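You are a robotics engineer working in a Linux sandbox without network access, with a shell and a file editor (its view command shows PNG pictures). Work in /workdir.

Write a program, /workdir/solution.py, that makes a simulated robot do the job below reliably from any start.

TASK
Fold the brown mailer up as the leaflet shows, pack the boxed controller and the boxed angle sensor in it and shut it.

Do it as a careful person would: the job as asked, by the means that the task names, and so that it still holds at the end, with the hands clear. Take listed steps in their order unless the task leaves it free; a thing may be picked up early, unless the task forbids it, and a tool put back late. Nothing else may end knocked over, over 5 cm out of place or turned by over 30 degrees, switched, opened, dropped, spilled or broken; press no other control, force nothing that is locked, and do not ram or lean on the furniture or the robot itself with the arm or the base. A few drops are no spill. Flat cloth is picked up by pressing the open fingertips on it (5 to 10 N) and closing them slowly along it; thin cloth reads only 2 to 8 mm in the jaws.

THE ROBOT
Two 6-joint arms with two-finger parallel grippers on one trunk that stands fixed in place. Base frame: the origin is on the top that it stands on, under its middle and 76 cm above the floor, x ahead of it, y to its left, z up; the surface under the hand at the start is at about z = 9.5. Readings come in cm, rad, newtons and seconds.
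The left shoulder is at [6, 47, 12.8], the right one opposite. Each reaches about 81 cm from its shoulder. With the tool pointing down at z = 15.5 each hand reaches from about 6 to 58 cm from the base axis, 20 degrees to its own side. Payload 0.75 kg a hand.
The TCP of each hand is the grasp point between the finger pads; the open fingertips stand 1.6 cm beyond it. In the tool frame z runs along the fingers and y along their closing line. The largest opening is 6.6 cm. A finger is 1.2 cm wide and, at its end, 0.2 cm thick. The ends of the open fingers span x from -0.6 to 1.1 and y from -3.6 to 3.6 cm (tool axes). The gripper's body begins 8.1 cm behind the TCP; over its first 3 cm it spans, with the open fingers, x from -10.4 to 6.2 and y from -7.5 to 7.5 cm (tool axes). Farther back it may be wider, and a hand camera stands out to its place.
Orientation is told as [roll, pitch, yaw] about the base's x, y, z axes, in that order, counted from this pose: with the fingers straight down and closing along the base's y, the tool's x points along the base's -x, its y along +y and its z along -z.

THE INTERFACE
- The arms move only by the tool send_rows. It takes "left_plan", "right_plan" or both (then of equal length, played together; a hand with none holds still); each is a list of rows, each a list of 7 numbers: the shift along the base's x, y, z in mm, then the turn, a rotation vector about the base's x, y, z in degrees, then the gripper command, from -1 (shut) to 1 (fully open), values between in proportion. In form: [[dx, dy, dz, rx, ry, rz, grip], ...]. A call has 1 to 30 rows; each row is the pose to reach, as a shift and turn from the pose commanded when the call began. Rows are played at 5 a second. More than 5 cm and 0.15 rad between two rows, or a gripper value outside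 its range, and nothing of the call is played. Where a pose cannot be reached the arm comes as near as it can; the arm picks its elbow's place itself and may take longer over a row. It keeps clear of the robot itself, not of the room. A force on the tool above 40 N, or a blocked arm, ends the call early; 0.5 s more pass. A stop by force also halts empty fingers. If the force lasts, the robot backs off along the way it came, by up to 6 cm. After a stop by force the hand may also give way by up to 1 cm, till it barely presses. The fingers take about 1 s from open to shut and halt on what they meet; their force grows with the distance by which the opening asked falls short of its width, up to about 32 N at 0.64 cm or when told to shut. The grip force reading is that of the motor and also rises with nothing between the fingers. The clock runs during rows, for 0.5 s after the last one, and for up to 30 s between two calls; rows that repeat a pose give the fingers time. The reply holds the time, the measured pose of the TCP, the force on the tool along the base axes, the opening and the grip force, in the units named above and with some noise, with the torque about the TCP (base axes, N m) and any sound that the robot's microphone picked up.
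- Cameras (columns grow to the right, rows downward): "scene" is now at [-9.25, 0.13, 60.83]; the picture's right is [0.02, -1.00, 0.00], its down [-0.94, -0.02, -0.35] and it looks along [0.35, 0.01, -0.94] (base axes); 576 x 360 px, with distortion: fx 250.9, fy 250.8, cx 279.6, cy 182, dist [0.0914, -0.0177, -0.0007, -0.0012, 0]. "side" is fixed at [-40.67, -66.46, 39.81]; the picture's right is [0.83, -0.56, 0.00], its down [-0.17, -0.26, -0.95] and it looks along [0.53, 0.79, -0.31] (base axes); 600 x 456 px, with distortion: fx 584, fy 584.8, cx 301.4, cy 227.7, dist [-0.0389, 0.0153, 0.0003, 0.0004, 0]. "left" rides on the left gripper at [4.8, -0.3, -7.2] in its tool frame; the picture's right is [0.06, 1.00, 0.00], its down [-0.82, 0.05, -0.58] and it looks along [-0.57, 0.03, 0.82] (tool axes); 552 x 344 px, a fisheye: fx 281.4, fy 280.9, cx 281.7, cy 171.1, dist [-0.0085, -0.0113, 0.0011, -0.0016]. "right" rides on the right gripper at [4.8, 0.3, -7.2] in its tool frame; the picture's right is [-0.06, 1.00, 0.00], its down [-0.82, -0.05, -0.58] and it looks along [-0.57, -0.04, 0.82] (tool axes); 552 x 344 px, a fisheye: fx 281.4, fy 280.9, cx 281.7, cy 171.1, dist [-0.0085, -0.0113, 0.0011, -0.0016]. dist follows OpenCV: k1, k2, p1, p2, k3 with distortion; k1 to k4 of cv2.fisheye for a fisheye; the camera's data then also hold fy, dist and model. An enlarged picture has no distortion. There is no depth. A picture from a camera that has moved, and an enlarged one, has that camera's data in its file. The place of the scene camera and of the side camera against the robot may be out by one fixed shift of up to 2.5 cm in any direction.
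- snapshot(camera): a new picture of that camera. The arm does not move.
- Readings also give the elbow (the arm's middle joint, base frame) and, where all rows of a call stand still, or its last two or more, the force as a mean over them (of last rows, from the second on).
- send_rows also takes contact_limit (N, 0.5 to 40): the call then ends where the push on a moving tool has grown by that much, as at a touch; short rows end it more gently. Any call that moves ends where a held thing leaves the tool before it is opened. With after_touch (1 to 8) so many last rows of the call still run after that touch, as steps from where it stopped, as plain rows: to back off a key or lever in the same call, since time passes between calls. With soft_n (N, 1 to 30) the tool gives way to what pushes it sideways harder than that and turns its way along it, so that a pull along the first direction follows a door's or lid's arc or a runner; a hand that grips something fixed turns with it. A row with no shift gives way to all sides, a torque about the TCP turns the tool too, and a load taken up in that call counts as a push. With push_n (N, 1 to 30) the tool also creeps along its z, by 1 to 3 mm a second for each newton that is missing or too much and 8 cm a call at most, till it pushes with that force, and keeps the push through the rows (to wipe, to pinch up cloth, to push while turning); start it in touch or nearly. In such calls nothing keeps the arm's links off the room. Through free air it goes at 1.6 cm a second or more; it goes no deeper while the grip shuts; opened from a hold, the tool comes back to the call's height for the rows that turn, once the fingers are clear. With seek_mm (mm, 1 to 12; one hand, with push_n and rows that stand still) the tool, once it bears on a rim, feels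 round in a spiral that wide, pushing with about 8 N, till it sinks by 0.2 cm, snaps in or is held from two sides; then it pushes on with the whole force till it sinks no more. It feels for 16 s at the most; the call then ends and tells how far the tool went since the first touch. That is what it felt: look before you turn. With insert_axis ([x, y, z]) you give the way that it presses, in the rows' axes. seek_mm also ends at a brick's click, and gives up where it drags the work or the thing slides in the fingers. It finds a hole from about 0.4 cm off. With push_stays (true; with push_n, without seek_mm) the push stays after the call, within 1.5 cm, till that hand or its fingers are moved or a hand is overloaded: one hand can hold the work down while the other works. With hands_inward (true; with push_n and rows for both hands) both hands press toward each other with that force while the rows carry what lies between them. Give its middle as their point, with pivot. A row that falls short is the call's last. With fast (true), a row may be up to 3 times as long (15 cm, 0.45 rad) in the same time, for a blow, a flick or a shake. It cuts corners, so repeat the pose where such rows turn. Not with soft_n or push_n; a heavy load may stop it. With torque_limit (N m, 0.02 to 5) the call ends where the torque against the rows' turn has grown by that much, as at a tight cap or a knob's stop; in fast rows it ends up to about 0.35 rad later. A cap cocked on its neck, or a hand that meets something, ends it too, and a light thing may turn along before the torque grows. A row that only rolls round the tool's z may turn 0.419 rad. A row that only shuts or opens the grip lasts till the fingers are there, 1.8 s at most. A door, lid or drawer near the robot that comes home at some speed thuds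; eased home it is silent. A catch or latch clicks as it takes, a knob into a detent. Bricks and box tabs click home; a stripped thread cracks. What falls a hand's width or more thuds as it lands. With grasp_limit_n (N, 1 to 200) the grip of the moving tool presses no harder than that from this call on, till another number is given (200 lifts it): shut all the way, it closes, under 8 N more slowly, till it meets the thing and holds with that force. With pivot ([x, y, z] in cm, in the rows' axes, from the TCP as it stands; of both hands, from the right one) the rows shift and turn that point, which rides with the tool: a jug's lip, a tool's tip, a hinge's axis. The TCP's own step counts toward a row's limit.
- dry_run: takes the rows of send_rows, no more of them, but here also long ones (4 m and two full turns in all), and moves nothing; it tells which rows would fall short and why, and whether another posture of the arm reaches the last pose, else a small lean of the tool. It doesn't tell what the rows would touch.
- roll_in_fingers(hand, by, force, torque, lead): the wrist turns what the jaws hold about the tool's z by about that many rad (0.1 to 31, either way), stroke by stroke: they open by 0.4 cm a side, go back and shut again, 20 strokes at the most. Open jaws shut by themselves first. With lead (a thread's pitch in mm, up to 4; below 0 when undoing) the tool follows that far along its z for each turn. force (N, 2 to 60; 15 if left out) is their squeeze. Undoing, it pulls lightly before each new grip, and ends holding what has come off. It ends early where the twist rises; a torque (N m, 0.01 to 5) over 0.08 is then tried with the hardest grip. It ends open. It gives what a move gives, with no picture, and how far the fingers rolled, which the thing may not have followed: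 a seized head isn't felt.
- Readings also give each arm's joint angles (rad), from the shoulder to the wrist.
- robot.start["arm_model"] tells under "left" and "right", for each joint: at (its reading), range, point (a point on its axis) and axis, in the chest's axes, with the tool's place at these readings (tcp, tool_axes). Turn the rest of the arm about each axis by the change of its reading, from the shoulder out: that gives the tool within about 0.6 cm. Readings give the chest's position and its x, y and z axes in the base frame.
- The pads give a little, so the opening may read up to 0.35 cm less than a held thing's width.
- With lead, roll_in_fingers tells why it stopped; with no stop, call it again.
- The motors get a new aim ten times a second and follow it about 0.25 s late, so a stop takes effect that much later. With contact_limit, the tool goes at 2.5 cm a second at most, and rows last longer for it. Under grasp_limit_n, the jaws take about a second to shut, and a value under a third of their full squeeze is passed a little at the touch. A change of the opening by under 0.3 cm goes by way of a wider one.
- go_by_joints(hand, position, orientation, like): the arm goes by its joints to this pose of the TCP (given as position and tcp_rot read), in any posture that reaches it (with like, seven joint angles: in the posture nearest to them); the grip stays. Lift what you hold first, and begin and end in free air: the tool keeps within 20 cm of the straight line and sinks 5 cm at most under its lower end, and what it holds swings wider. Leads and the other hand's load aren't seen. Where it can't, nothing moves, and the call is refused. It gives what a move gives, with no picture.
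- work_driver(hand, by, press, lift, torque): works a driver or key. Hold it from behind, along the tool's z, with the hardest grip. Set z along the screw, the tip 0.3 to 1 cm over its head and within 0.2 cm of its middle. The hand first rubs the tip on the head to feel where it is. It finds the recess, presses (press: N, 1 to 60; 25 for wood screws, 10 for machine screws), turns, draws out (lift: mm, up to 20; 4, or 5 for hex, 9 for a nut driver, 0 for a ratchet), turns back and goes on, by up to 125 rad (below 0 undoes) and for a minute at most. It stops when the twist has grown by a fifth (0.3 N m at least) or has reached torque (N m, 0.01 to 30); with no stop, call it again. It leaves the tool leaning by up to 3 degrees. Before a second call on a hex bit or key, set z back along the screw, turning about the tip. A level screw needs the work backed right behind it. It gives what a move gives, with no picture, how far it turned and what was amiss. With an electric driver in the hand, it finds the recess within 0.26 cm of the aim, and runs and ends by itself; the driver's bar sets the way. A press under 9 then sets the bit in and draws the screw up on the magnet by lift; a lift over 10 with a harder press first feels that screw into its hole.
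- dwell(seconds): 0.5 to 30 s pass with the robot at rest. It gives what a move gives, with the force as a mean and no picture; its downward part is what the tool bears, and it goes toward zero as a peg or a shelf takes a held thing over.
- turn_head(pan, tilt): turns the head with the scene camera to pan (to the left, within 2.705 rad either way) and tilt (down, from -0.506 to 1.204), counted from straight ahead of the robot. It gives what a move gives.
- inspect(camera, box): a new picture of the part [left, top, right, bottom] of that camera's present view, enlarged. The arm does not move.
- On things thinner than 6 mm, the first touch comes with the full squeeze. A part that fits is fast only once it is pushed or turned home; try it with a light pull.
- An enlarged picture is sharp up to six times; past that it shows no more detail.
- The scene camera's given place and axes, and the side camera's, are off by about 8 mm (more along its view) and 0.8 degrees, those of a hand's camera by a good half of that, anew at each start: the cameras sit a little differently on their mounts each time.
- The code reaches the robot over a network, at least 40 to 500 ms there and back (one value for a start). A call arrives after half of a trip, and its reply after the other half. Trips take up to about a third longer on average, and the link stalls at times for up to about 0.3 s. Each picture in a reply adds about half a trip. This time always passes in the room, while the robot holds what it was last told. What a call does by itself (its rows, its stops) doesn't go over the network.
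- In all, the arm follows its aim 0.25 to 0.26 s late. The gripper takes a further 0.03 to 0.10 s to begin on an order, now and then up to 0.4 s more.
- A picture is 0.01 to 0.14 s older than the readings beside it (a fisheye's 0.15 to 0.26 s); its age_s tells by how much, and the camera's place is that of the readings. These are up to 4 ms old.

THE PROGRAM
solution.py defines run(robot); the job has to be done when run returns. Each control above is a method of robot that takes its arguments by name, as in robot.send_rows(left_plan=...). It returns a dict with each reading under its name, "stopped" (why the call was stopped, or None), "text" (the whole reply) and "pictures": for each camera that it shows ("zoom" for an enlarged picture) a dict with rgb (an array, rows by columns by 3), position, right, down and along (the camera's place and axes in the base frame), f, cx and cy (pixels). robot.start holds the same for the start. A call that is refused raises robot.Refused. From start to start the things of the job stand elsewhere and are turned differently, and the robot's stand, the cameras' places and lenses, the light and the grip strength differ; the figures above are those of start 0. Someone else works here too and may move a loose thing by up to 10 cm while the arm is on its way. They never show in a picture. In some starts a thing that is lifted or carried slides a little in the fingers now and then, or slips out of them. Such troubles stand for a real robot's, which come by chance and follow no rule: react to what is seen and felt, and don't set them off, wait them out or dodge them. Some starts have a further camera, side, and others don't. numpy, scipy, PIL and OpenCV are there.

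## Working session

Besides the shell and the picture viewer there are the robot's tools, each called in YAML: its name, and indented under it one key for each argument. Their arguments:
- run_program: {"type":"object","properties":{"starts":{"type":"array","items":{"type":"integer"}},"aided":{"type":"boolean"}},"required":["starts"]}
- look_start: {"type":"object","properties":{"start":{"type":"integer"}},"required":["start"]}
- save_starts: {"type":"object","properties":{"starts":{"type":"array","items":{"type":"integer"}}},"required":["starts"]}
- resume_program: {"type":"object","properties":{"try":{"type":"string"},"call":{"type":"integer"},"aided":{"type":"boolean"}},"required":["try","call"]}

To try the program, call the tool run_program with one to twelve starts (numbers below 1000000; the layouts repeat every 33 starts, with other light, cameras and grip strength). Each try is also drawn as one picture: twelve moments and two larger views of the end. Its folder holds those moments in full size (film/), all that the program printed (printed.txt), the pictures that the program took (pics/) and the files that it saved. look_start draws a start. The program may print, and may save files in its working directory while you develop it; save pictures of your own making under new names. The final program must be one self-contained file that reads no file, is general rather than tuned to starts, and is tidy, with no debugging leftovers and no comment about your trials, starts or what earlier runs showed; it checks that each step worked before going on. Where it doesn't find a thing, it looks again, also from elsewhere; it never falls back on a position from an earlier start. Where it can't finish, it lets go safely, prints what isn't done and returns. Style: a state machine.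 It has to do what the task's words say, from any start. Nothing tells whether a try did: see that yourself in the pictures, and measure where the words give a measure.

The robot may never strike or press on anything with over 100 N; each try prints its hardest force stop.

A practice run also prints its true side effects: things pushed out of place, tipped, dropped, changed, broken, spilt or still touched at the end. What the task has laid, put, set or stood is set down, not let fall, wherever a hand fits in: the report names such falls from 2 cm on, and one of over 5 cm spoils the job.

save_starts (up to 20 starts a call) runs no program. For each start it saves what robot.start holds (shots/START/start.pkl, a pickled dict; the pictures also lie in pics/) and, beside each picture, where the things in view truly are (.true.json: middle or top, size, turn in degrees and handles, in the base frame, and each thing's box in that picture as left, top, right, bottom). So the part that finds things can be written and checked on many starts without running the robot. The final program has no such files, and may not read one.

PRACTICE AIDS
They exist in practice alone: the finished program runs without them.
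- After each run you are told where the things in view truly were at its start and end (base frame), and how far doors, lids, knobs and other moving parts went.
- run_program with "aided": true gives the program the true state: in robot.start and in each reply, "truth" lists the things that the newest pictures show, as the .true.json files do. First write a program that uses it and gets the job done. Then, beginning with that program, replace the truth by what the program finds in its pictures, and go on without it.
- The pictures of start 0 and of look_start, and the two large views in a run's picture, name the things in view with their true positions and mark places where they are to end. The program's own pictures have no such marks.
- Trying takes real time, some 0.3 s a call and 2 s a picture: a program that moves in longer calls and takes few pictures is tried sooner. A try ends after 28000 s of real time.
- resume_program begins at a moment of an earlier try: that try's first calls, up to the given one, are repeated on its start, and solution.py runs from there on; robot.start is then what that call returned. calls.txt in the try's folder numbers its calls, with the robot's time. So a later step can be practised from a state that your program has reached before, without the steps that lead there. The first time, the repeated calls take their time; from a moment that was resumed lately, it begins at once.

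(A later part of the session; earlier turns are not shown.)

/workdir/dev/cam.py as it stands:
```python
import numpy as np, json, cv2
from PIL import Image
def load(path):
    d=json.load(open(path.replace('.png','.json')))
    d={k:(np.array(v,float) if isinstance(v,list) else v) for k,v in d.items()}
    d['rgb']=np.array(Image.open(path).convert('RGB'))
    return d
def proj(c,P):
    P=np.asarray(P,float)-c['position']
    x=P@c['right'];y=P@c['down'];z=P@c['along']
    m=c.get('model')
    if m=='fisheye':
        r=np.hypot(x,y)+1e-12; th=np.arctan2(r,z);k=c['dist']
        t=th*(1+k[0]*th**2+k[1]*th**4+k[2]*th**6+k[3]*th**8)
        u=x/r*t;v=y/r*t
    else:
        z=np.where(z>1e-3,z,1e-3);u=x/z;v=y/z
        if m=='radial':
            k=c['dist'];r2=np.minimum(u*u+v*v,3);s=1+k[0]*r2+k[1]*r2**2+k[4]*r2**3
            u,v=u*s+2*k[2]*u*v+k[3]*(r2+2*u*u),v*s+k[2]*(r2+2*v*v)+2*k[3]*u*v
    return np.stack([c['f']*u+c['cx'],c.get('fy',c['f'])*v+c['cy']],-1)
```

```bash
cd /workdir; cat dev/lib0.py dev/kin.py dev/lib2.py dev/geo.py
```

```text
import numpy as np, os, pickle, time
from scipy.spatial.transform import Rotation as Rot
np.set_printoptions(precision=2,suppress=True,linewidth=160)
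R0=np.diag([-1.,1,-1])
def rv(v): return Rot.from_rotvec(v).as_matrix()
def logR(R): return Rot.from_matrix(R).as_rotvec()
def Rx(d): return rv([np.radians(d),0,0])
def Ry(d): return rv([0,np.radians(d),0])
def Rz(d): return rv([0,0,np.radians(d)])
def A(*a): return np.array(a,float)
class Bot:
    def __init__(s,robot):
        s.r=robot; s.last=robot.start
        s.cmd={h:s.pose(h) for h in('left','right')}
        s.g={h:1. for h in s.cmd}
    def pose(s,h):
        return np.array(s.last[h+'_position']),Rot.from_euler('xyz',s.last[h+'_tcp_rot']).as_matrix()@R0
    def tip(s,h):
        p,R=s.pose(h); return p+1.6*R[:,2]
    def show(s,tag='',hs=('left','right')):
        for h in hs:
            p,R=s.pose(h);c,C=s.cmd[h]
            print(tag,h[0],'t%.1f'%s.last['time_s'],'tip',s.tip(h),'err',s.tip(h)-c-1.6*C[:,2],'rot',np.degrees(logR(R@C.T)),'F',s.last[h+'_ft_force'],'w',s.last[h+'_grip_width'])
    def go(s,left=None,right=None,v=2.5,w=0.13,hold=0,**kw):
        """waypoints: list of (tip, R, grip)"""
        W={h:x for h,x in (('left',left),('right',right)) if x is not None}
        W={h:(x if isinstance(x,list) else [x]) for h,x in W.items()}
        n=max(len(x) for x in W.values())
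        cur={h:(s.cmd[h][0]+1.6*s.cmd[h][1][:,2],s.cmd[h][1],s.g[h]) for h in W}
        path={h:[] for h in W}
        for i in range(n):
            nx={h:W[h][min(i,len(W[h])-1)] for h in W}
            nx={h:tuple(cur[h][k] if nx[h][k] is None else nx[h][k] for k in range(3)) for h in W}
            m=max(max(np.linalg.norm(nx[h][0]-cur[h][0])/v,np.linalg.norm(logR(nx[h][1]@cur[h][1].T))/w) for h in W)
            m=max(1,int(np.ceil(m-1e-6)))
            for h in W:
                a,b=cur[h],nx[h];d=logR(b[1]@a[1].T)
                for k in range(1,m+1):
                    t=k/m;path[h].append((a[0]+t*(b[0]-a[0]),rv(d*t)@a[1],a[2]+t*(b[2]-a[2])))
            cur=nx
        for h in W: path[h]+=[path[h][-1]]*hold
        N=len(next(iter(path.values())))
        for i in range(0,N,30):
            plans={}
            for h in W:
                c,C=s.cmd[h]
                plans[h+'_plan']=[[*map(float,(p-1.6*R[:,2]-c)*10),*map(float,np.degrees(logR(R@C.T))),float(np.clip(g,-1,1))] for p,R,g in path[h][i:i+30]]
            s.last=s.r.send_rows(**plans,**kw)
            for h in W:
                p,R,g=path[h][i:i+30][-1]; s.cmd[h]=(p-1.6*R[:,2],R); s.g[h]=g
            ex=[l for l in s.last['text'].split('\n') if not l.startswith(('left_','right_','time_s','chest','head','left joints','right joints','stopped','stops so'))]
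            if ex: print('TEXT',ex)
            if s.last['stopped']:
                print('STOP',s.last['stopped'][:90])
                for h in W: s.cmd[h]=s.pose(h)
                break
        return s.last
    def look(s,P,cam='scene',half=10,c=None):
        c=c or s.cams[cam]
        d=np.asarray(P,float)-c['position'];z=d@c['along']
        x,y=d@c['right']/z,d@c['down']/z;k=1+c['dist'][0]*(x*x+y*y)
        u=c['f']*x*k+c['cx'];v=c['f']*y*k+c['cy'];r=half/z*c['f']
        H,Wd=c['rgb'].shape[:2]
        b=[max(0,int(u-r)),max(0,int(v-r*H/Wd)),min(Wd,int(u+r)),min(H,int(v+r*H/Wd))]
        return s.r.inspect(camera=cam,box=b)['pictures']['zoom']
    def head(s,pan,tilt):
        s.last=s.r.turn_head(pan=pan,tilt=tilt)
        s.cams=dict(s.r.start['pictures'])
        s.cams['scene']=s.r.snapshot(camera='scene')['pictures']['scene']
    def truth(s,P=None,cam='scene',half=16):
        c=s.cams[cam]
        d=np.asarray(P,float)-c['position'];z=d@c['along']
        x,y=d@c['right']/z,d@c['down']/z;k=1+c['dist'][0]*(x*x+y*y)
        u=c['f']*x*k+c['cx'];v=c['f']*y*k+c['cy'];r=half/z*c['f']
        H,Wd=c['rgb'].shape[:2]
        b=[max(0,int(u-r)),max(0,int(v-r*H/Wd)),min(Wd,int(u+r)),min(H,int(v+r*H/Wd))]
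        r=s.r.inspect(camera=cam,box=b)
        o={}
        for t in r['truth']:
            if t['name']=='brown mailer': o['M']=(t['centre'],t['yaw'],t['tilt'])
            elif t['name'].startswith('brown mailer') and 'now' in t: o[t['name'][13:]]=t['now']
        print('  TRUTH',{k:v for k,v in o.items() if k=='M' or abs(v)>0.6}); return o
def tool(d,tilt,roll=0):
    """fingers point down, leaning by tilt toward horizontal direction d; roll 0: closing line in that plane"""
    d=np.array([d[0],d[1],0.]);d/=np.linalg.norm(d);t=np.radians(tilt)
    z=d*np.sin(t)-A(0,0,np.cos(t)); y=d*np.cos(t)+A(0,0,np.sin(t))
    return np.stack([np.cross(y,z),y,z],1)@Rz(roll)
def settle(b,h,p,R,g=None,n=2):
    c=np.array(p,float)
    for i in range(n):
        b.go(**{h:(c,R,g)})
        c=c+(p-b.tip(h))*0.9
    b.go(**{h:(c,R,g)}); return c-p
SH={'left':A(6,47,12.8),'right':A(6,-47,12.8)}
SG={'left':-1.,'right':1.}
def rz(a): c,s=np.cos(a),np.sin(a); return np.array([[c,-s,0],[s,c,0],[0,0,1]])
def ry(a): c,s=np.cos(a),np.sin(a); return np.array([[c,0,s],[0,1,0],[-s,0,c]])
def rx(a): c,s=np.cos(a),np.sin(a); return np.array([[1,0,0],[0,c,-s],[0,s,c]])
TW=np.array([[0,0,1.],[0,1,0],[-1,0,0]])
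def fk(h,q,full=False):
    s=SG[h];R=rz(s*q[0])@ry(q[1]);e=SH[h]+R@A(6,0,30)
    R=R@ry(q[2]-np.pi/2);w=e+R@A(30,0,0)
    R=R@rx(s*q[3])@ry(q[4])@rx(s*q[5]);p=w+R@A(20,0,0)
    return (p,R@TW,e,w) if full else (p,R@TW)
def ik(h,p,R,ref=None):
    s=SG[h];d=p-20*R[:,2]-SH[h];az=np.arctan2(d[1],d[0]);r=np.hypot(d[0],d[1]);D=np.hypot(r,d[2]);L=np.hypot(6,30)
    c=(L*L+900-D*D)/(60*L)
    if abs(c)>1: return None
    el=np.arctan2(d[2],r)+np.arccos((L*L+D*D-900)/(2*L*D))
    q1=np.arctan2(30,6)-el;q2=np.pi-np.arccos(c)+np.arctan2(6,30)
    W=(rz(az)@ry(q1+q2-np.pi/2)).T@R@TW.T
    b=np.arccos(np.clip(W[0,0],-1,1));a=np.arctan2(W[1,0],-W[2,0]);g=np.arctan2(W[0,1],W[0,2])
    wr=lambda x:(x+np.pi)%(2*np.pi)-np.pi
    S=[A(s*az,q1,q2,s*a,b,s*g),A(s*az,q1,q2,wr(s*a+np.pi),-b,wr(s*g+np.pi))]
    if ref is None: return S[0]
    return min(S,key=lambda q:np.abs(q-ref).sum())
def jq(r,h): return np.delete(np.array(r[h+'_joint angles']),2)
import glob,copy
LO=A(-3.0,-1.78,0.07,-3.0,-1.78,-3.0); HI=A(3.0,1.19,3.05,3.0,2.15,3.0)
def eul(R): return [float(x) for x in Rot.from_matrix(R@R0).as_euler('xyz')]
class Arm:
    def __init__(s,h,r):
        s.h=h; s.q=jq(r,h); s.g=1.; s.anchor(*fk(h,s.q),s.q)
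        s.c=np.zeros(6)
    def anchor(s,p,R,q):
        s.cmd=(p,R); s.qc=ik(s.h,p,R,q); s.qd=q.copy(); s.q=q.copy()
        c,w=s.model(q); s.s=np.clip((c-(q-s.qc))/w,-1,1)
        p,R=fk(s.h,q); s.des=(p+1.6*R[:,2],R)
    def model(s,q):
        p,R,e,w=fk(s.h,q,True); r=np.hypot(*(0.5*(p+w)-SH[s.h])[:2])
        return A(0,0.5*r,4.5,-1.5,3,0)*1e-3,A(3,5+0.27*r,8.5,2.5,4,3)*1e-3
    def command(s,tip,R):
        q=ik(s.h,tip-1.6*R[:,2],R,s.qd)
        if q is None or (q<LO).any() or (q>HI).any(): raise ValueError('out of reach %s %s %s'%(s.h,tip,q))
        s.s=np.clip(s.s+(q-s.qd)/0.002,-1,1); s.qd=q; s.des=(tip,R)
        c,w=s.model(q); s.qc=q-c-s.c+w*s.s
        return fk(s.h,s.qc)
    def learn(s,q,free):
        dq=q-s.q; s.q=q
        if free: s.c+=0.35*(q-s.qd)*(np.abs(dq)>0.004)
class Bot4(Bot):
    def __init__(s,robot,src=None):
        s.r=robot; s.last=robot.start; s.a={h:Arm(h,s.last) for h in SH}; s.log=[]; s.states={}; s.cams={}; s.mem={}
        s.f=open('log.txt','w')
        t=robot.start['time_s']
        if t>0 and src:
            S=pickle.load(open(glob.glob('/workdir/runs/%s/state.pkl'%src)[0],'rb'))
            k=max(k for k in S if k<=t+0.01); s.states={a:b for a,b in S.items() if a<=k}
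            for h in SH: s.a[h].__dict__.update(copy.deepcopy(S[k][h]))
            s.mem=S[k]['mem']
    def say(s,*a): print('%.0f'%s.last['time_s'],*a,file=s.f,flush=True)
    def keep(s): s.states[s.last['time_s']]=dict({h:copy.deepcopy(s.a[h].__dict__) for h in SH},mem=copy.deepcopy(s.mem))
    def show(s,tag='',hs=('left','right')):
        for h in hs:
            p,R=s.pose(h);c,C=s.a[h].des
            s.say(tag,h[0],'tip',s.tip(h),'err',s.tip(h)-c,'F',s.last[h+'_ft_force'],'w',s.last[h+'_grip_width'])
    def jump(s,h,tip,R):
        p=tip-1.6*R[:,2]; q=ik(h,p,R)
        s.last=s.r.go_by_joints(hand=h,position=p.tolist(),orientation=eul(R),like=np.insert(q,2,0).tolist())
        s.a[h].anchor(p,R,jq(s.last,h)); s.keep()
    def go(s,left=None,right=None,v=2.5,w=0.09,hold=0,free=True,**kw):
        W={h:x for h,x in (('left',left),('right',right)) if x is not None}
        W={h:(x if isinstance(x,list) else [x]) for h,x in W.items()}
        n=max(len(x) for x in W.values())
        cur={h:(*s.a[h].des,s.a[h].g) for h in W}
        path={h:[] for h in W}
        for i in range(n):
            nx={h:W[h][min(i,len(W[h])-1)] for h in W}
            nx={h:tuple(cur[h][k] if nx[h][k] is None else nx[h][k] for k in range(3)) for h in W}
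            m=max(max(np.linalg.norm(nx[h][0]-cur[h][0])/v,np.linalg.norm(logR(nx[h][1]@cur[h][1].T))/w) for h in W)
            m=max(1,int(np.ceil(m-1e-6)))
            for h in W:
                a,b=cur[h],nx[h];d=logR(b[1]@a[1].T)
                for k in range(1,m+1):
                    t=k/m;path[h].append((a[0]+t*(b[0]-a[0]),rv(d*t)@a[1],a[2]+t*(b[2]-a[2])))
            cur=nx
        for h in W: path[h]+=[path[h][-1]]*hold
        N=len(next(iter(path.values())))
        for i in range(0,N,30):
            plans={}
            for h in W:
                a=s.a[h];c,C=a.cmd;rows=[]
                for p,R,g in path[h][i:i+30]:
                    a.cmd=a.command(p,R);a.g=g
                    rows.append([*map(float,(a.cmd[0]-c)*10),*map(float,np.degrees(logR(a.cmd[1]@C.T))),float(np.clip(g,-1,1))])
                plans[h+'_plan']=rows
            s.last=s.r.send_rows(**plans,**kw)
            ex=[l for l in s.last['text'].split('\n') if l and not l.startswith(('left_','right_','time_s','chest','head','left joints','right joints','stopped','stops so'))]
            if ex: s.say('TEXT',ex)
            for h in W:
                a=s.a[h];q=jq(s.last,h)
                s.log.append((h,s.last['time_s'],a.qc.copy(),q,a.qd.copy(),a.s.copy(),free,s.last[h+'_ft_force']))
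                a.learn(q,free and not s.last['stopped'])
            if s.last['stopped'] or any('out of reach' in l for l in ex):
                s.say('STOP',s.last['stopped'])
                for h in W: s.a[h].anchor(*s.pose(h),jq(s.last,h))
                s.keep(); raise RuntimeError('stopped')
            s.keep()
        return s.last
    def F(s,h): return np.array(s.last[h+'_ft_force'])
    def touch(s,h,F=4,step=0.15,n=25,d=A(0,0,-1)):
        for i in range(n):
            s.go(**{h:(s.a[h].des[0]+step*d,None,None)},free=False)
            if -s.F(h)@d>F and i>0: break
        s.show('touch',[h]); return s.tip(h)
    def eyes(s):
        s.cams['scene']=s.r.snapshot(camera='scene')['pictures']['scene']
    def truth(s,P,cam='scene',half=12,tag=''):
        c=s.cams[cam]
        d=np.asarray(P,float)-c['position'];z=d@c['along']
        x,y=d@c['right']/z,d@c['down']/z;k=1+c['dist'][0]*(x*x+y*y)
        u=c['f']*x*k+c['cx'];v=c['f']*y*k+c['cy'];r=half/z*c['f']
        H,Wd=c['rgb'].shape[:2]
        b=[max(0,int(u-r)),max(0,int(v-r*H/Wd)),min(Wd,int(u+r)),min(H,int(v+r*H/Wd))]
        r=s.r.inspect(camera=cam,box=b); o={}
        for t in r['truth']:
            if t['name']=='brown mailer': o['M']=(t['centre'],t['yaw'],t['tilt'])
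            elif t['name'].startswith('brown mailer') and 'now' in t: o[t['name'][13:]]=t['now']
        s.say(tag,'TRUTH',{k:v for k,v in o.items() if k=='M' or abs(v)>0.4}); return o
    def done(s):
        pickle.dump(s.states,open('state.pkl','wb')); pickle.dump(s.log,open('log.pkl','wb')); s.f.close()
    def begin(s):
        for h in SH:
            p,R=s.pose(h); s.jump(h,p+1.6*R[:,2],R)
        s.go(left=(A(18,28,22),R0,1),right=(A(18,-8,22),R0,1),v=3)
def mailer(robot):
    t=[t for t in robot.start['truth'] if t['name']=='brown mailer'][0]
    return A(*t['centre'][:2],0),Rz(t['yaw'])

def drag(b,h,path,N=5):
    p,q=path[0],path[-1]
    b.go(**{h:(p+A(0,0,6),R0,-1)},v=3.5); b.go(**{h:(p+A(0,0,1.2),R0,-1)})
    b.go(**{h:(p+A(0,0,1.2),R0,-1)},hold=5,push_n=N,free=False); b.show('down',[h])
    b.go(**{h:[(x+A(0,0,1.2),R0,-1) for x in path[1:]]},v=1,push_n=N,free=False); b.show('dragged',[h])
    b.go(**{h:(q+A(0,0,8),R0,-1)},free=False); b.show('lifted',[h]); b.jump(h,q+A(0,0,7),R0)
def plan_drag(z0,a0,z1,a1,edge,rho=13,cof=4.7j):
    c=np.array([complex(u,v) for u in np.arange(-19,19.1,1) for v in np.arange(-9,24.1,1) if (abs(v)<3.1 or (abs(u)<10.1 and v<9.1) or abs(u)<5.1)])
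    da=np.radians(a1-a0); t=np.linspace(0,1,13)[:,None]; k=t if abs(da)<1e-3 else (np.exp(1j*da*t)-1)/(np.exp(1j*da)-1)
    p=z0+(z1-z0)*k+np.exp(1j*(np.radians(a0)+da*t))*c
    th=np.full(len(c),np.radians(a0))
    for i in range(12):
        r=np.exp(1j*th)*(c-cof); th=th+(np.conj(r)*(p[i+1]-p[i])).imag/(rho**2+abs(r)**2)
    cost=abs(th-np.radians(a1))*(10+abs(c+8j))+0.02*abs(c-cof)
    ok=((p.imag>11)|(p.real>13))&(p.imag>4)&(abs(p-(6+47j))>21)&(p.real<27)&(p.real>edge+2)
    i=np.where(ok.all(0),cost,1e3).argmin()
    return [A(x.real,x.imag,0) for x in p[:,i]],c[i],np.degrees(th[i])
import numpy as np
def _side(s,n):
    m=lambda P:[(s*u,v) for u,v in P]
    ear=[(7.92,5.15),(12.0,5.15),(12.35,5.5),(12.35,9.45),(9.9,10.75),(7.92,10.9)]
    return [(n+' front ear','front wall',(s*7.92,0),(0,-s),m([(u,-v) for u,v in ear])),
            (n+' back ear','back wall',(s*7.92,0),(0,-s),m(ear)),
            (n+' outer wall',None,(s*8.2,0),(0,-s),m([(8.2,-4.85),(8.8,-5),(14.45,-5),(14.45,5),(8.8,5),(8.2,4.85)])),
            (n+' wall top',n+' outer wall',(s*14.45,0),(0,-s),m([(14.45,-4.63),(15.02,-4.63),(15.02,4.63),(14.45,4.63)])),
            (n+' inner wall',n+' wall top',(s*15.02,0),(0,-s),m([(15.02,-4.63),(21.05,-4.33),(21.05,4.33),(15.02,4.63)])),
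            (n+' lid wing','lid',(s*7.24,0),(0,-s),m([(7.24,11.3),(8.3,11.45),(9.4,11.9),(10.6,12.8),(11.6,13.9),(12.55,15.3),(12.55,18.1),(7.24,19.9)]))]
PANELS=[('front wall',None,(0,-4.85),(-1,0),[(-7.92,-4.85),(-7.92,-11.1),(7.92,-11.1),(7.92,-4.85)]),
        ('back wall',None,(0,4.85),(1,0),[(-7.92,4.85),(7.92,4.85),(7.92,11.1),(-7.92,11.1)]),
        ('lid','back wall',(0,11.1),(1,0),[(-7.24,11.1),(7.24,11.1),(7.24,20.55),(-7.24,20.55)]),
        ('tuck flap','lid',(0,20.55),(1,0),[(-6.75,20.55),(6.75,20.55),(6.75,24.3),(6.4,25.3),(5.6,25.95),(4.7,26.15),(-4.7,26.15),(-5.6,25.95),(-6.4,25.3),(-6.75,24.3)])]+_side(1,'right')+_side(-1,'left')
FLOOR=[(-8.2,-4.85),(8.2,-4.85),(8.2,4.85),(-8.2,4.85)]
```

```bash
cd /workdir; cat dev/sim.py
```

```text
"""local replica: python3 dev/sim.py START [START...] runs solution.py, writes /tmp/sim/*.png"""
import sys,pickle,os,json,glob,time,itertools
import numpy as np,mujoco,cv2
from scipy.spatial import ConvexHull
from scipy.spatial.transform import Rotation as Rot
sys.path.insert(0,'/workdir/dev')
from geo import *
exec(open('/workdir/dev/lib0.py').read().split('class Bot')[0]); exec(open('/workdir/dev/kin.py').read())
from cam import proj
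EDGES=dict(enumerate([-7.8,-8.6,-8.8,-7.8,-7.4,-12.8,-7,-7.6,-6.8,-8.6,-12.2,-9.2,-12.2,-12.4,-8.2,-14.2,-8.2,-9,-10.6,-12.2,-9.2,-8.6,-8.6,-6.8,-7.2,-7.2,-8.6,-12.2,-8.6,-7.8,-8.6,-8.4,-7.2])); KC=1.8; YIELD=9; REV=0.82
def S(a): return ' '.join('%.6g'%x for x in np.ravel(a))
def box(x,y,z): return np.array(list(itertools.product(x,y,z)),float)
def finger(s):
    return np.array([(x*w,s*y,z) for z,w,ys in ((0,.55,(0,.2)),(-1.7,1.2,(0,1.1)),(-2.6,1.5,(0,1.45)),(-3.7,1.95,(.3,1.9)),(-5.8,2.75,(.48,2.5)),(-8.7,2.0,(.7,2.65))) for y in ys for x in(-1,1)])
HAND={'rail':np.r_[box((-2.1,2.1),(-7.5,7.5),(-8.7,-11.5)),box((-3.3,3.3),(-2,2),(-11,-11.5))],'eye':box((2,6.2),(-.8,.8),(-8.7,-10.7)),
      'motor':box((-3.6,1.6),(-1.5,1.5),(-11.5,-15)),'d405':np.array([(x,y,z) for x,z in((-3.6,-12),(-3.6,-15),(-6.7,-15.3),(-10.9,-13.2),(-10,-10.6)) for y in(-2.3,2.3)])}
class Sim:
    class Refused(Exception): pass
    def __init__(s,n,pose=None,angles=None,seed=0):
        st=s.start=pickle.load(open('/workdir/shots/%d/start.pkl'%n,'rb')); T={}
        for f in glob.glob('/workdir/shots/%d/pics/*.true.json'%n):
            t=json.load(open(f)); T.update({x['name']:x for x in (t if isinstance(t,list) else t['things'])})
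        s.meshes={}; s.n=n; s.frames=[]; s.hits={}
        def mesh(name,P,attr):
            s.meshes[name]=np.asarray(P,float)/100; return '<geom name="%s" type="mesh" mesh="%s" %s/>'%(name,name,attr)
        card='contype="1" conaffinity="3" density="225" friction="0.45" rgba=".75 .58 .38 1"'
        def slab(name,poly,o):
            return mesh(name,[(u-o[0],v-o[1],z) for u,v in poly for z in(-.1,.1)],card)
        def kids(par,o):
            x=''
            for nm,p,piv,ax,poly in PANELS:
                if p!=par: continue
                P=np.array(poly); L=np.ptp(P[np.abs((P-piv)@[ax[1],ax[0]])<1e-6]@ax)/100
                x+='<body name="%s" pos="%s"><joint name="%s" axis="%s" stiffness="%g" damping="%g" frictionloss="%g" armature="2e-5" range="-0.6 %g"/>%s%s</body>'%(nm,S(np.r_[np.subtract(piv,o),0]/100),nm,S([*ax,0]),KC*L,0.03*L,KC*L*0.017,1.7 if 'top' in nm else 3.1,slab(nm,poly,piv),kids(nm,piv))
            return x
        m=T['brown mailer']; c,yaw=(m['centre'],m['yaw']) if pose is None else (pose[:2],pose[2])
        w='<body name="floor" pos="%s" euler="0 0 %g"><freejoint/>%s%s</body>'%(S([c[0]/100,c[1]/100,.001]),np.radians(yaw),slab('floor',FLOOR,(0,0)),kids(None,(0,0)))
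        for nm,col in (('boxed controller','.1 .1 .6'),('boxed angle sensor','.9 .8 .1')):
            t=T[nm]; h=np.array(t['size'])/2
            w+='<body name="%s" pos="%s" euler="0 0 %g"><freejoint/>%s</body>'%(nm,S(np.array([*t['centre'][:2],h[2]])/100),np.radians(t['yaw']),mesh(nm,box(*[(-a,a) for a in h]),'contype="1" conaffinity="3" density="600" friction="0.5" rgba="%s 1"'%col))
        cyl=lambda a,b,r:np.array([np.array(p)+r*A(np.cos(t),np.sin(t),0) for p in(a,b) for t in np.arange(10)*np.pi/5])
        fx='contype="4" conaffinity="0" rgba=".3 .3 .4 1" margin="0" gap="0.01"'
        w+=mesh('postfoot',cyl((0,0,.4),(0,0,5),4.5),fx)+mesh('postclamp',cyl((0,0,5),(0,0,11),3.8),fx)+mesh('post',cyl((0,0,10),(-11,0,58),2.2),fx)
        w+=mesh('lbase',cyl((6,47,.4),(6,47,2),10),fx)+mesh('lbase2',cyl((6,47,2),(6,47,15),6.5),fx)+mesh('shelf',box((25,55),(-45,-3),(8,9.5)),fx)
        w+=mesh('leaflet',[(x,y,z) for x,z in((36,0),(48,26.5),(55,0)) for y in(12,52)],fx)
        act=''
        for h in SH:
            sg=SG[h]; ar='contype="2" conaffinity="7" rgba=".25 .25 .25 1" mass="0.05"'
            rod=lambda a,b,r:np.array([np.array(p)+r*np.array(d) for p in(a,b) for d in np.r_[np.eye(3),-np.eye(3),box((-1,1),(-1,1),(-1,1))*.577]])
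            J=lambda i,ax:'<joint name="%s%d" axis="%s" armature="%g" damping="%g"/>'%(h,i,S(ax),[.3,.5,.4,.05,.05,.02][i],[14,70,60,3,10,3][i])
            hand=''.join(mesh(h+' '+k,P,ar+' margin="0" gap="0.006"') for k,P in HAND.items())
            for f in(1,-1): hand+='<body gravcomp="1"><joint name="%sf%d" type="slide" axis="0 %d 0" range="0 0.033" armature="0.3" damping="40"/>%s</body>'%(h,f,f,mesh(h+' finger%d'%f,finger(f),ar+' friction="1.0" priority="1" condim="4"'))
            w+=('<body gravcomp="1" pos="%s">%s<inertial pos="0 0 0" mass=".1" diaginertia="1e-3 1e-3 1e-3"/><body gravcomp="1">%s%s<body gravcomp="1" pos=".06 0 .3" euler="0 -1.570796 0">%s%s<body gravcomp="1" pos=".3 0 0">%s%s<body gravcomp="1">%s%s<body gravcomp="1" name="%s" pos=".216 0 0" euler="0 1.570796 0">%s%s</body></body></body></body></body></body>'
               %(S(SH[h]/100),J(0,[0,0,sg]),J(1,[0,1,0]),mesh(h+' upper',rod((0,0,12),(3,0,30),2.5),ar),J(2,[0,1,0]),mesh(h+' fore',rod((0,0,0),(20,0,0),2.5),ar),J(3,[sg,0,0]),mesh(h+' roll',rod((-9,0,0),(0,0,0),3),ar),J(4,[0,1,0]),mesh(h+' wrist',rod((0,0,0),(5,0,0),3.0),ar),h,J(5,[0,0,sg]),hand))
            act+=''.join('<position joint="%s%d" kp="%g"/>'%(h,i,k) for i,k in enumerate((140,700,600,30,100,30)))+''.join('<position joint="%sf%d" kp="5000" forcerange="-32 32"/>'%(h,f) for f in(1,-1))
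        xml='<mujoco><compiler angle="radian" autolimits="true"/><option timestep="0.0025" integrator="implicitfast" cone="elliptic" impratio="10" noslip_iterations="0" tolerance="1e-6"><flag multiccd="enable"/></option><default><geom solref="0.005 1" solimp="0.98 0.995 0.001"/></default><asset>%s</asset><worldbody><geom name="table" type="box" size=".5 .8 .02" pos="EDGE 0 -.02" contype="3" conaffinity="3" friction="0.45"/>%s</worldbody><actuator>%s</actuator><equality>%s</equality></mujoco>'%(''.join('<mesh name="%s" vertex="%s"/>'%(k,S(v)) for k,v in s.meshes.items()),w,act,''.join('<joint joint1="%sf1" joint2="%sf-1"/>'%(h,h) for h in SH))
        m=s.m=mujoco.MjModel.from_xml_string(xml.replace('EDGE',str(.5+EDGES.get(n,-11)/100))); d=s.d=mujoco.MjData(m)
        s.names=[p[0] for p in PANELS]; s.hq=np.array([m.joint(k).qposadr[0] for k in s.names])
        s.aq={h:np.array([m.joint('%s%d'%(h,i)).qposadr[0] for i in range(6)]) for h in SH}; s.ac={'left':0,'right':8}
        s.cmd={}; s.g={h:1. for h in SH}; s.qc={}; s.qp={}; s.lim={h:32 for h in SH}; s.r=dict(st); s.r['text']=''; s.rng=np.random.default_rng(seed)
        for h in SH:
            q=jq(st,h); d.qpos[s.aq[h]]=q; s.qc[h]=q.copy(); s.qp[h]=q.copy(); s.cmd[h]=fk(h,q)
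            for f in(1,-1): d.qpos[m.joint('%sf%d'%(h,f)).qposadr[0]]=.033
        for k,a in (angles or {}).items(): i=m.joint(k).qposadr[0]; d.qpos[i]=m.qpos_spring[i]=np.radians(a)
        s.hull={}
        for g in range(1,m.ngeom):
            k=m.geom_dataid[g]; V=m.mesh_vert[m.mesh_vertadr[k]:][:m.mesh_vertnum[k]].astype(float); H=ConvexHull(V); s.hull[g]=(V,H.simplices,H.equations)
        s.gn=[m.geom(g).name for g in range(m.ngeom)]; s.watch=np.array([[s.watched(a,b) for b in s.gn] for a in s.gn]); s.f1={h:m.joint(h+'f1').qposadr[0] for h in SH}
        s.own={h:np.array([k.startswith(h) and k not in s.names for k in s.gn]) for h in SH}
        s.Ff={h:np.zeros(3) for h in SH}; s.locked=set(); s.peak=0; s.step(0.05); st['truth']=s.truth()
    def play(s,h,qc):
        p,R,e,w=fk(h,s.qp[h],True); r=np.hypot(*(0.5*(p+w)-SH[h])[:2])
        c,w=A(0,0.5*r,4.5,-1.5,3,0)*1e-3,A(3,5+0.27*r,8.5,2.5,4,3)*1e-3
        s.qp[h]=np.clip(s.qp[h],qc+c-w,qc+c+w); return s.qp[h]
    def step(s,T,to=None):
        m,d=s.m,s.d; n=max(1,int(round(T/0.02))); fr={h:s.qc[h].copy() for h in SH}
        for i in range(n):
            for h in SH:
                if to and h in to: s.qc[h]=fr[h]+(to[h]-fr[h])*(i+1)/n
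                k=s.ac[h]; d.ctrl[k:k+6]=s.play(h,s.qc[h]); now=d.qpos[s.f1[h]]
                want=0.0165*(s.g[h]+1)-(0.007 if s.g[h]<-0.99 else 0); cur=d.ctrl[k+6] if d.time>0 else want
                d.ctrl[k+6:k+8]=max(cur+np.clip(want-cur,-.0007,.0007),now-s.lim[h]/5000)
            for j in range(2):
                mujoco.mj_step(m,d,4); q=d.qpos[s.hq]; y=np.radians(YIELD)
                r=np.maximum(m.qpos_spring[s.hq],np.where(q>y,0.55*(q-y),-9)); m.qpos_spring[s.hq]=np.minimum(r,q+y+REV*np.abs(r))
            for h in SH: s.Ff[h]=0.7*s.Ff[h]+0.3*s.force1(h)
            if i%5: continue
            a=s.angles()
            for sd in('left','right'):
                t=a[sd+' outer wall']+a[sd+' wall top']+a[sd+' inner wall']
                if t>250:
                    b=d.body(sd+' inner wall'); tip=b.xpos+b.xmat.reshape(3,3)@A(.0603*SG[sd],0,0); f=d.body('floor'); l=f.xmat.reshape(3,3).T@(tip-f.xpos); e=SG[sd]*.0763-l[0]
                    if abs(e)<.0015 and sd not in s.locked: s.locked.add(sd); s.sound='a click'
                    if sd in s.locked:
                        for k,v in((' outer wall',90),(' wall top',90),(' inner wall',90)): jt=m.joint(sd+k); jt.range[:]=np.radians([v-2,v+2])
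            G=d.contact.geom; D=d.contact.dist
            for j in np.nonzero(s.watch[G[:,0],G[:,1]])[0]:
                k=(s.gn[G[j,0]],s.gn[G[j,1]]); o=s.hits.get(k,(9,d.time,0)); s.hits[k]=(min(o[0],D[j]*100),o[1],d.time)
    def watched(s,a,b):
        isr=lambda x:x.split()[0] in SH and x not in s.names
        if not(isr(a) or isr(b)) or (isr(a) and isr(b) and a.split()[0]==b.split()[0]): return False
        if ('finger' in a or 'finger' in b) and not(isr(a) and isr(b)) and not any(x.startswith(('post','lbase','shelf','leaf')) for x in(a,b)): return False
        return not('left upper' in(a,b) and 'lbase2' in(a,b))
    def angles(s): return dict(zip(s.names,np.degrees(s.d.qpos[s.hq]).round(1)))
    def truth(s):
        o=[]
        for nm,b in(('brown mailer','floor'),('boxed controller',)*2,('boxed angle sensor',)*2):
            B=s.d.body(b); R=B.xmat.reshape(3,3)
            o.append(dict(name=nm,centre=(B.xpos*100).round(1).tolist(),yaw=round(float(np.degrees(np.arctan2(R[1,0],R[0,0]))),1),tilt=round(float(np.degrees(np.arccos(min(1,R[2,2])))))))
        return o+[dict(name='brown mailer '+k,now=float(v)) for k,v in s.angles().items()]
    def force(s,h): return s.Ff[h]
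    def force1(s,h):
        m,d=s.m,s.d; F=np.zeros(3); f=np.zeros(6)
        G=d.contact.geom; sg=s.own[h][G[:,1]]*1.-s.own[h][G[:,0]]
        for i in np.nonzero(sg)[0]: mujoco.mj_contactForce(m,d,i,f); F+=sg[i]*d.contact.frame[i].reshape(3,3).T@f[:3]
        return F
    def out(s,stop=None,text=''):
        r=s.r; r['time_s']=round(s.d.time,2); r['stopped']=stop; r['text']=text; r['truth']=s.truth()
        for h in SH:
            q=s.d.qpos[s.aq[h]].copy(); p,R=fk(h,q); F=s.force(h); s.peak=max(s.peak,np.linalg.norm(F))
            r[h+'_position']=p.round(2).tolist(); r[h+'_tcp_rot']=Rot.from_matrix(R@R0).as_euler('xyz').tolist(); r[h+'_joint angles']=np.insert(q,2,0).tolist()
            r[h+'_ft_force']=F.round(1).tolist(); r[h+'_torque']=[0,0,0]; r[h+'_grip_width']=round(200*s.d.qpos[s.m.joint(h+'f1').qposadr[0]],2); r[h+'_finger_force']=round(abs(s.d.actuator_force[s.ac[h]+6]),1)
        return dict(r)
    def go_by_joints(s,hand,position,orientation,like=None):
        p,R=np.array(position),Rot.from_euler('xyz',orientation).as_matrix()@R0; s.cmd[hand]=(p,R)
        q=ik(hand,p,R,s.qc[hand] if like is None else np.delete(like,2)); s.step(0.3+np.abs(q-s.qc[hand]).max()/1.5,{hand:q}); s.step(0.5); return s.out()
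    def send_rows(s,left_plan=None,right_plan=None,grasp_limit_n=None,push_n=None,**k):
        P={h:np.array(pl,float) for h,pl in(('left',left_plan),('right',right_plan)) if pl is not None}; c0=dict(s.cmd)
        for h,a in P.items():
            if grasp_limit_n: s.lim[h]=min(32,grasp_limit_n)
            a=np.r_[np.zeros((1,7)),a]; Rs=[rv(np.radians(x[3:6])) for x in a]
            if len(a)>31 or np.linalg.norm(np.diff(a[:,:3],axis=0),axis=1).max()>50 or max(np.linalg.norm(logR(x@y.T)) for x,y in zip(Rs,Rs[1:]))>0.15: raise s.Refused('row too long')
        stop=None; creep={h:0 for h in P}
        for i in range(len(next(iter(P.values())))):
            to={}
            for h,a in P.items():
                z=s.cmd[h][1][:,2]
                if push_n: f=-s.force(h)@z; creep[h]+=0.3 if f<0.3 else np.clip(0.02*(push_n+2-f),-.15,.15)
                s.cmd[h]=(c0[h][0]+a[i,:3]/10+creep[h]*z,rv(np.radians(a[i,3:6]))@c0[h][1]); to[h]=ik(h,*s.cmd[h],s.qc[h]); s.g[h]=a[i,6]
            s.step(max(0.2,max(np.abs(to[h]-s.qc[h]).max() for h in to)/2),to); s.snap()
            if max(np.linalg.norm(s.force(h)) for h in SH)>45:
                stop='force'
                for h in P: s.qc[h]=s.d.qpos[s.aq[h]].copy(); s.cmd[h]=fk(h,s.qc[h])
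                break
        s.step(0.5); s.snap(); return s.out(stop)
    def snap(s): s.frames.append((s.d.time,s.d.geom_xpos.copy(),s.d.geom_xmat.copy()))
    def turn_head(s,**k): s.step(0.5); return s.out()
    def dwell(s,seconds): s.step(min(seconds,1)); return s.out()
    def snapshot(s,camera): return s.out()
    def inspect(s,camera,box): r=s.out(); r['pictures']=dict(zoom=r['pictures'][camera]); return r
    def draw(s,fr,az=-150,el=35,at=(6,17,6),scale=7.5,size=(360,300)):
        t,X,M=fr; a,e=np.radians([az,el]); al=-A(np.cos(e)*np.cos(a),np.cos(e)*np.sin(a),np.sin(e)); ri=np.cross(al,[0,0,1]); ri/=np.linalg.norm(ri); dn=np.cross(al,ri); B=np.stack([ri,dn,al],1)
        W,H=size; im=np.full((H,W,3),225,np.uint8); Z=np.full((H,W),1e9); ID=np.zeros((H,W),int); yy,xx=np.mgrid[:H,:W]
        for g,(V,F,E) in s.hull.items():
            nm=s.m.geom(g).name
            if nm in('post','shelf','leaflet','lbase2') or nm.split()[-1] in('upper','fore'): continue
            R=M[g].reshape(3,3); P=((V@R.T+X[g])*100-at)@B*scale+[W/2,H/2,0]; N=E[:,:3]@R.T
            for f,n in zip(F,N):
                nb=n@B
                if nb[2]>-0.02: continue
                p=P[f]; x0,y0=np.maximum(p[:,:2].min(0).astype(int),0); x1,y1=np.minimum(p[:,:2].max(0).astype(int)+2,[W,H])
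                if x1<=x0 or y1<=y0: continue
                mk=np.zeros((y1-y0,x1-x0),np.uint8); cv2.fillConvexPoly(mk,((p[:,:2]-[x0,y0])*16).astype(np.int32),1,8,4)
                z=np.clip(p[0,2]-(nb[0]*(xx[y0:y1,x0:x1]-p[0,0])+nb[1]*(yy[y0:y1,x0:x1]-p[0,1]))/nb[2],p[:,2].min(),p[:,2].max()); k=(mk>0)&(z<Z[y0:y1,x0:x1])
                col=s.m.geom_rgba[g,:3]*(A(1.2,1.2,2) if nm.startswith('left') and nm not in s.names else A(2,1.2,1.2) if nm.startswith('right') and nm not in s.names else 1)
                Z[y0:y1,x0:x1][k]=z[k]; ID[y0:y1,x0:x1][k]=g; im[y0:y1,x0:x1][k]=np.clip(255*col*(0.75+0.45*n@A(-.3,-.45,.84)),0,255)
        im[1:,1:][(ID[1:,1:]!=ID[:-1,1:])|(ID[1:,1:]!=ID[1:,:-1])]=40
        cv2.putText(im,'%.1f'%t,(4,16),0,0.5,(200,0,0)); return im
    def film(s,times,name='/tmp/m.png',cols=4,views=(dict(),)):
        T=np.array([f[0] for f in s.frames]); ims=[s.draw(s.frames[np.abs(T-t).argmin()],**v) for t in times for v in views]
        while len(ims)%cols: ims.append(ims[0]*0)
        cv2.imwrite(name,np.vstack([np.hstack(ims[i:i+cols]) for i in range(0,len(ims),cols)])[...,::-1])
    def report(s):
        print('start',s.n,'t %.0f'%s.d.time,'peak %.0f'%s.peak,s.truth()[0],{k:float(v) for k,v in s.angles().items() if abs(v)>1},s.locked)
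        for k,v in s.hits.items(): print('  near',k,'gap %.2f  t %.1f-%.1f'%v)
def play(n,src='/workdir/solution.py',pre=None,**k):
    os.makedirs('/tmp/sim',exist_ok=True); os.chdir('/tmp/sim'); G={}; exec(compile(open(src).read(),src,'exec'),G); s=Sim(n,**k)
    if pre: pre(s,G)
    try: G['run'](s)
    except Exception:
        import traceback; traceback.print_exc(limit=-3)
    s.report(); return s
if __name__=='__main__':
    for n in sys.argv[1:]:
        t=time.time(); s=play(int(n)); s.film(np.linspace(0,s.d.time,13)[1:]); print('%.0f s'%(time.time()-t))
```

```bash
cd /workdir; cat dev/e.py; cat dev/cam.py dev/top.py dev/mont.py; ls start0 start0/pics shots/0 shots/0/pics; cat shots/0/pics/000_scene.true.json | head -c 5000
```

```text
def run(robot):
    b=Bot4(robot,'028_start13')
    try: exp(b,robot)
    finally: b.done()
def exp(b,robot):
    o,F=A(9.2,19.5,0),Rz(-92)
    M=lambda u,v,z:o+F@A(u,v,z)
    b.eyes()
    def P(r,a,u=-2.5): a=np.radians(a); return M(u,-4.85-r*np.cos(a),0.1+r*np.sin(a))
    T=lambda a:tool(F[:,1],90-a,0)
    def look(tag):
        nonlocal o,F
        t=b.truth(M(0,-3,3),tag=tag,half=14); o=A(*t['M'][0][:2],0); F=Rz(t['M'][1]); return t
    RL=b.a['left'].des[1]; look('stop'); b.show('stop'); robot.snapshot(camera='left'); robot.snapshot(camera='right')
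    def sweep(a0,a1,tag,press=0):
        b.go(left=(P(9,a0)*A(1,1,0)+A(0,0,10),RL,-1)); b.go(left=(P(4.8,a0),RL,-1))
        b.go(left=[(P(4.8,x),RL,-1) for x in np.linspace(a0,a1,10)],v=1,free=False)
        if press: b.touch('left',press,0.15,10)
        b.show(tag); look('at'+tag)
        b.go(left=[(P(4.8,x),RL,-1) for x in np.linspace(a1,a0,10)],v=1.5); b.go(left=(b.a['left'].des[0]*A(1,1,0)+A(0,0,10),RL,-1)); look('rel'+tag)
    b.go(left=[(P(4.8,x),RL,-1) for x in np.linspace(140,45,10)],v=1.5); b.go(left=(b.a['left'].des[0]*A(1,1,0)+A(0,0,10),RL,-1)); look('relflat')
    sweep(115,62,'back55'); sweep(110,40,'back35'); sweep(105,10,'back0')
import numpy as np, json, cv2
from PIL import Image
def load(path):
    d=json.load(open(path.replace('.png','.json')))
    d={k:(np.array(v,float) if isinstance(v,list) else v) for k,v in d.items()}
    d['rgb']=np.array(Image.open(path).convert('RGB'))
    return d
def proj(c,P):
    P=np.asarray(P,float)-c['position']
    x=P@c['right'];y=P@c['down'];z=P@c['along']
    m=c.get('model')
    if m=='fisheye':
        r=np.hypot(x,y)+1e-12; th=np.arctan2(r,z);k=c['dist']
        t=th*(1+k[0]*th**2+k[1]*th**4+k[2]*th**6+k[3]*th**8)
        u=x/r*t;v=y/r*t
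    else:
        z=np.where(z>1e-3,z,1e-3);u=x/z;v=y/z
        if m=='radial':
            k=c['dist'];r2=np.minimum(u*u+v*v,3);s=1+k[0]*r2+k[1]*r2**2+k[4]*r2**3
            u,v=u*s+2*k[2]*u*v+k[3]*(r2+2*u*u),v*s+k[2]*(r2+2*v*v)+2*k[3]*u*v
    return np.stack([c['f']*u+c['cx'],c.get('fy',c['f'])*v+c['cy']],-1)
import sys,pickle,numpy as np,cv2
sys.path.insert(0,'/workdir/dev')
from cam import proj
def top(c,x=(-25,45),y=(-35,55),k=4,z=0):
    X,Y=np.meshgrid(np.arange(x[1],x[0],-1/k),np.arange(y[1],y[0],-1/k),indexing='ij')
    uv=proj(c,np.stack([X,Y,0*X+z],-1).reshape(-1,3)).reshape(*X.shape,2).astype(np.float32)
    im=cv2.remap(np.ascontiguousarray(c['rgb']),uv[...,0],uv[...,1],cv2.INTER_LINEAR)
    for a in range(x[0]//10*10+10,x[1],10):
        for b in range(y[0]//10*10+10,y[1],10): cv2.circle(im,(int((y[1]-b)*k),int((x[1]-a)*k)),1 if a or b else 3,(255,0,0),-1)
    return im
if __name__=='__main__':
    ims=[]
    for n in sys.argv[1:]:
        c=pickle.load(open('/workdir/shots/%s/start.pkl'%n,'rb'))['pictures']['scene']; im=top(c,k=3); cv2.putText(im,n,(4,16),0,0.6,(255,0,0),2); ims.append(im)
    while len(ims)%6: ims.append(im*0)
    cv2.imwrite('/tmp/m.png',np.vstack([np.hstack(ims[i:i+6]) for i in range(0,len(ims),6)])[...,::-1])
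import sys,glob
from PIL import Image, ImageDraw
def mont(files,cols,out,w=None):
    ims=[Image.open(f).convert('RGB') for f in files]
    if w: ims=[m.resize((w,int(m.size[1]*w/m.size[0])),Image.LANCZOS) for m in ims]
    W=max(m.size[0] for m in ims);H=max(m.size[1] for m in ims)
    M=Image.new('RGB',(W*cols,H*((len(ims)+cols-1)//cols)))
    for i,m in enumerate(ims):
        ImageDraw.Draw(m).text((3,3),files[i].split('/')[-1],fill=(255,0,0))
        M.paste(m,((i%cols)*W,(i//cols)*H))
    M.save(out)
if __name__=='__main__':
    mont(sys.argv[3:],int(sys.argv[1]),'/tmp/m.png',int(sys.argv[2]) or None)
shots/0:
pics
start.pkl

shots/0/pics:
000_left.json
000_left.png
000_left.true.json
000_right.json
000_right.png
000_right.true.json
000_scene.json
000_scene.png
000_scene.true.json
000_side.json
000_side.png
000_side.true.json

start0:
pics

start0/pics:
000_left.json
000_left.png
000_right.json
000_right.png
000_scene.json
000_scene.png
000_side.json
000_side.png
{"time_s": 0.0, "things": [{"name": "brown mailer", "centre": [3.8, 15.0, 0.1], "size": [16.4, 9.7, 0.2], "yaw": -104.0, "tilt": 0, "foot_top_z": [0.0, 0.3], "box": [184, 191, 261, 247]}, {"name": "boxed controller", "centre": [14.7, -19.6, 1.4], "size": [7.8, 5.6, 2.0], "yaw": -27.0, "tilt": 0, "foot_top_z": [0.4, 2.4], "box": [343, 159, 377, 195]}, {"name": "brown mailer inside", "top": [4.2, 14.9, 0.3], "size": [12.2, 7.1], "yaw": -104.0}, {"name": "boxed angle sensor", "centre": [10.7, -27.3, 1.4], "size": [6.2, 4.0, 1.9], "yaw": -27.0, "tilt": 0, "foot_top_z": [0.4, 2.3], "box": [379, 178, 406, 208]}, {"name": "red crocodile clip", "centre": [40.9, -7.8, 20.3], "size": [4.4, 1.2, 1.0], "yaw": -85.0, "tilt": 0, "foot_top_z": [19.8, 20.8], "box": [309, 31, 324, 38]}, {"name": "red motor switch", "centre":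 [28.8, -21.0, 11.8], "handles": [[28.8, -21.1, 12.1]], "moves": "turns", "axis": [1.0, 0.0, 0.0], "pivot": [28.8, -21.0, 11.6], "now": 12.0, "shut_open": [-12.0, 12.0], "box": [367, 102, 380, 109]}, {"name": "black switch box", "centre": [28.8, -21.0, 10.5], "size": [7.0, 3.2, 2.0], "yaw": -90.0, "tilt": 0, "foot_top_z": [9.5, 11.5], "box": [354, 101, 388, 117]}, {"name": "red battery lead", "centre": [34.3, -5.0, 12.0], "corners": [[40.9, -5.2, 20.4], [39.0, 0.2, 12.0], [28.6, -9.8, 9.7], [28.8, -17.1, 10.3]], "top_z": 20.4, "box": [284, 32, 357, 112]}, {"name": "black battery lead", "centre": [40.1, -22.7, 13.5], "corners": [[48.1, -9.4, 20.3], [48.1, -9.4, 20.3], [34.4, -36.0, 10.9], [35.8, -37.9, 11.3]], "top_z": 20.4, "box": [326, 5, 445, 92]}, {"name": "lead battery", "centre": [44.3, -8.1, 14.9], "size": [6.8, 9.1, 10.7], "yaw": -85.0, "tilt": 0, "foot_top_z": [9.5, 20.2], "box": [301, 9, 333, 77]}, {"name": "loose-ended white wire", "centre": [40.4, -27.4, 12.0], "corners": [[40.0, -22.6, 10.9], [39.6, -22.2, 10.9], [40.3, -32.2, 11.7], [40.6, -32.5, 11.5]], "top_z": 13.6, "box": [374, 54, 416, 75]}, {"name": "grey usb plug", "centre": [47.6, -19.5, 11.7], "size": [1.1, 1.3, 3.4], "yaw": 75.0, "tilt": 90, "foot_top_z": [11.2, 12.3], "box": [350, 42, 365, 49]}, {"name": "thin red wire", "centre": [42.2, -27.9, 11.8], "corners": [[44.1, -25.2, 12.1], [41.6, -25.0, 11.2], [42.1, -33.2, 12.3], [42.1, -33.2, 12.3]], "top_z": 12.7, "box": [382, 56, 419, 68]}, {"name": "blue controller board", "centre": [46.9, -24.5, 14.4], "size": [7.2, 6.1, 8.0], "yaw": 57.0, "tilt": 90, "foot_top_z": [10.8, 18.0], "box": [363, 39, 396, 59]}, {"name": "yellow lamp wire", "centre": [49.4, -21.8, 13.5], "corners": [[49.6, -20.8, 14.5], [49.6, -20.8, 14.0], [48.8, -24.0, 12.2], [48.8, -24.0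, 12.2]], "top_z": 16.1}, {"name": "long blue wire", "centre": [43.6, -30.7, 12.2], "corners": [[51.9, -32.1, 13.5], [49.1, -27.3, 12.1], [34.3, -35.2, 11.2], [36.0, -39.2, 11.6]], "top_z": 13.8, "box": [392, 27, 449, 88]}]}
```

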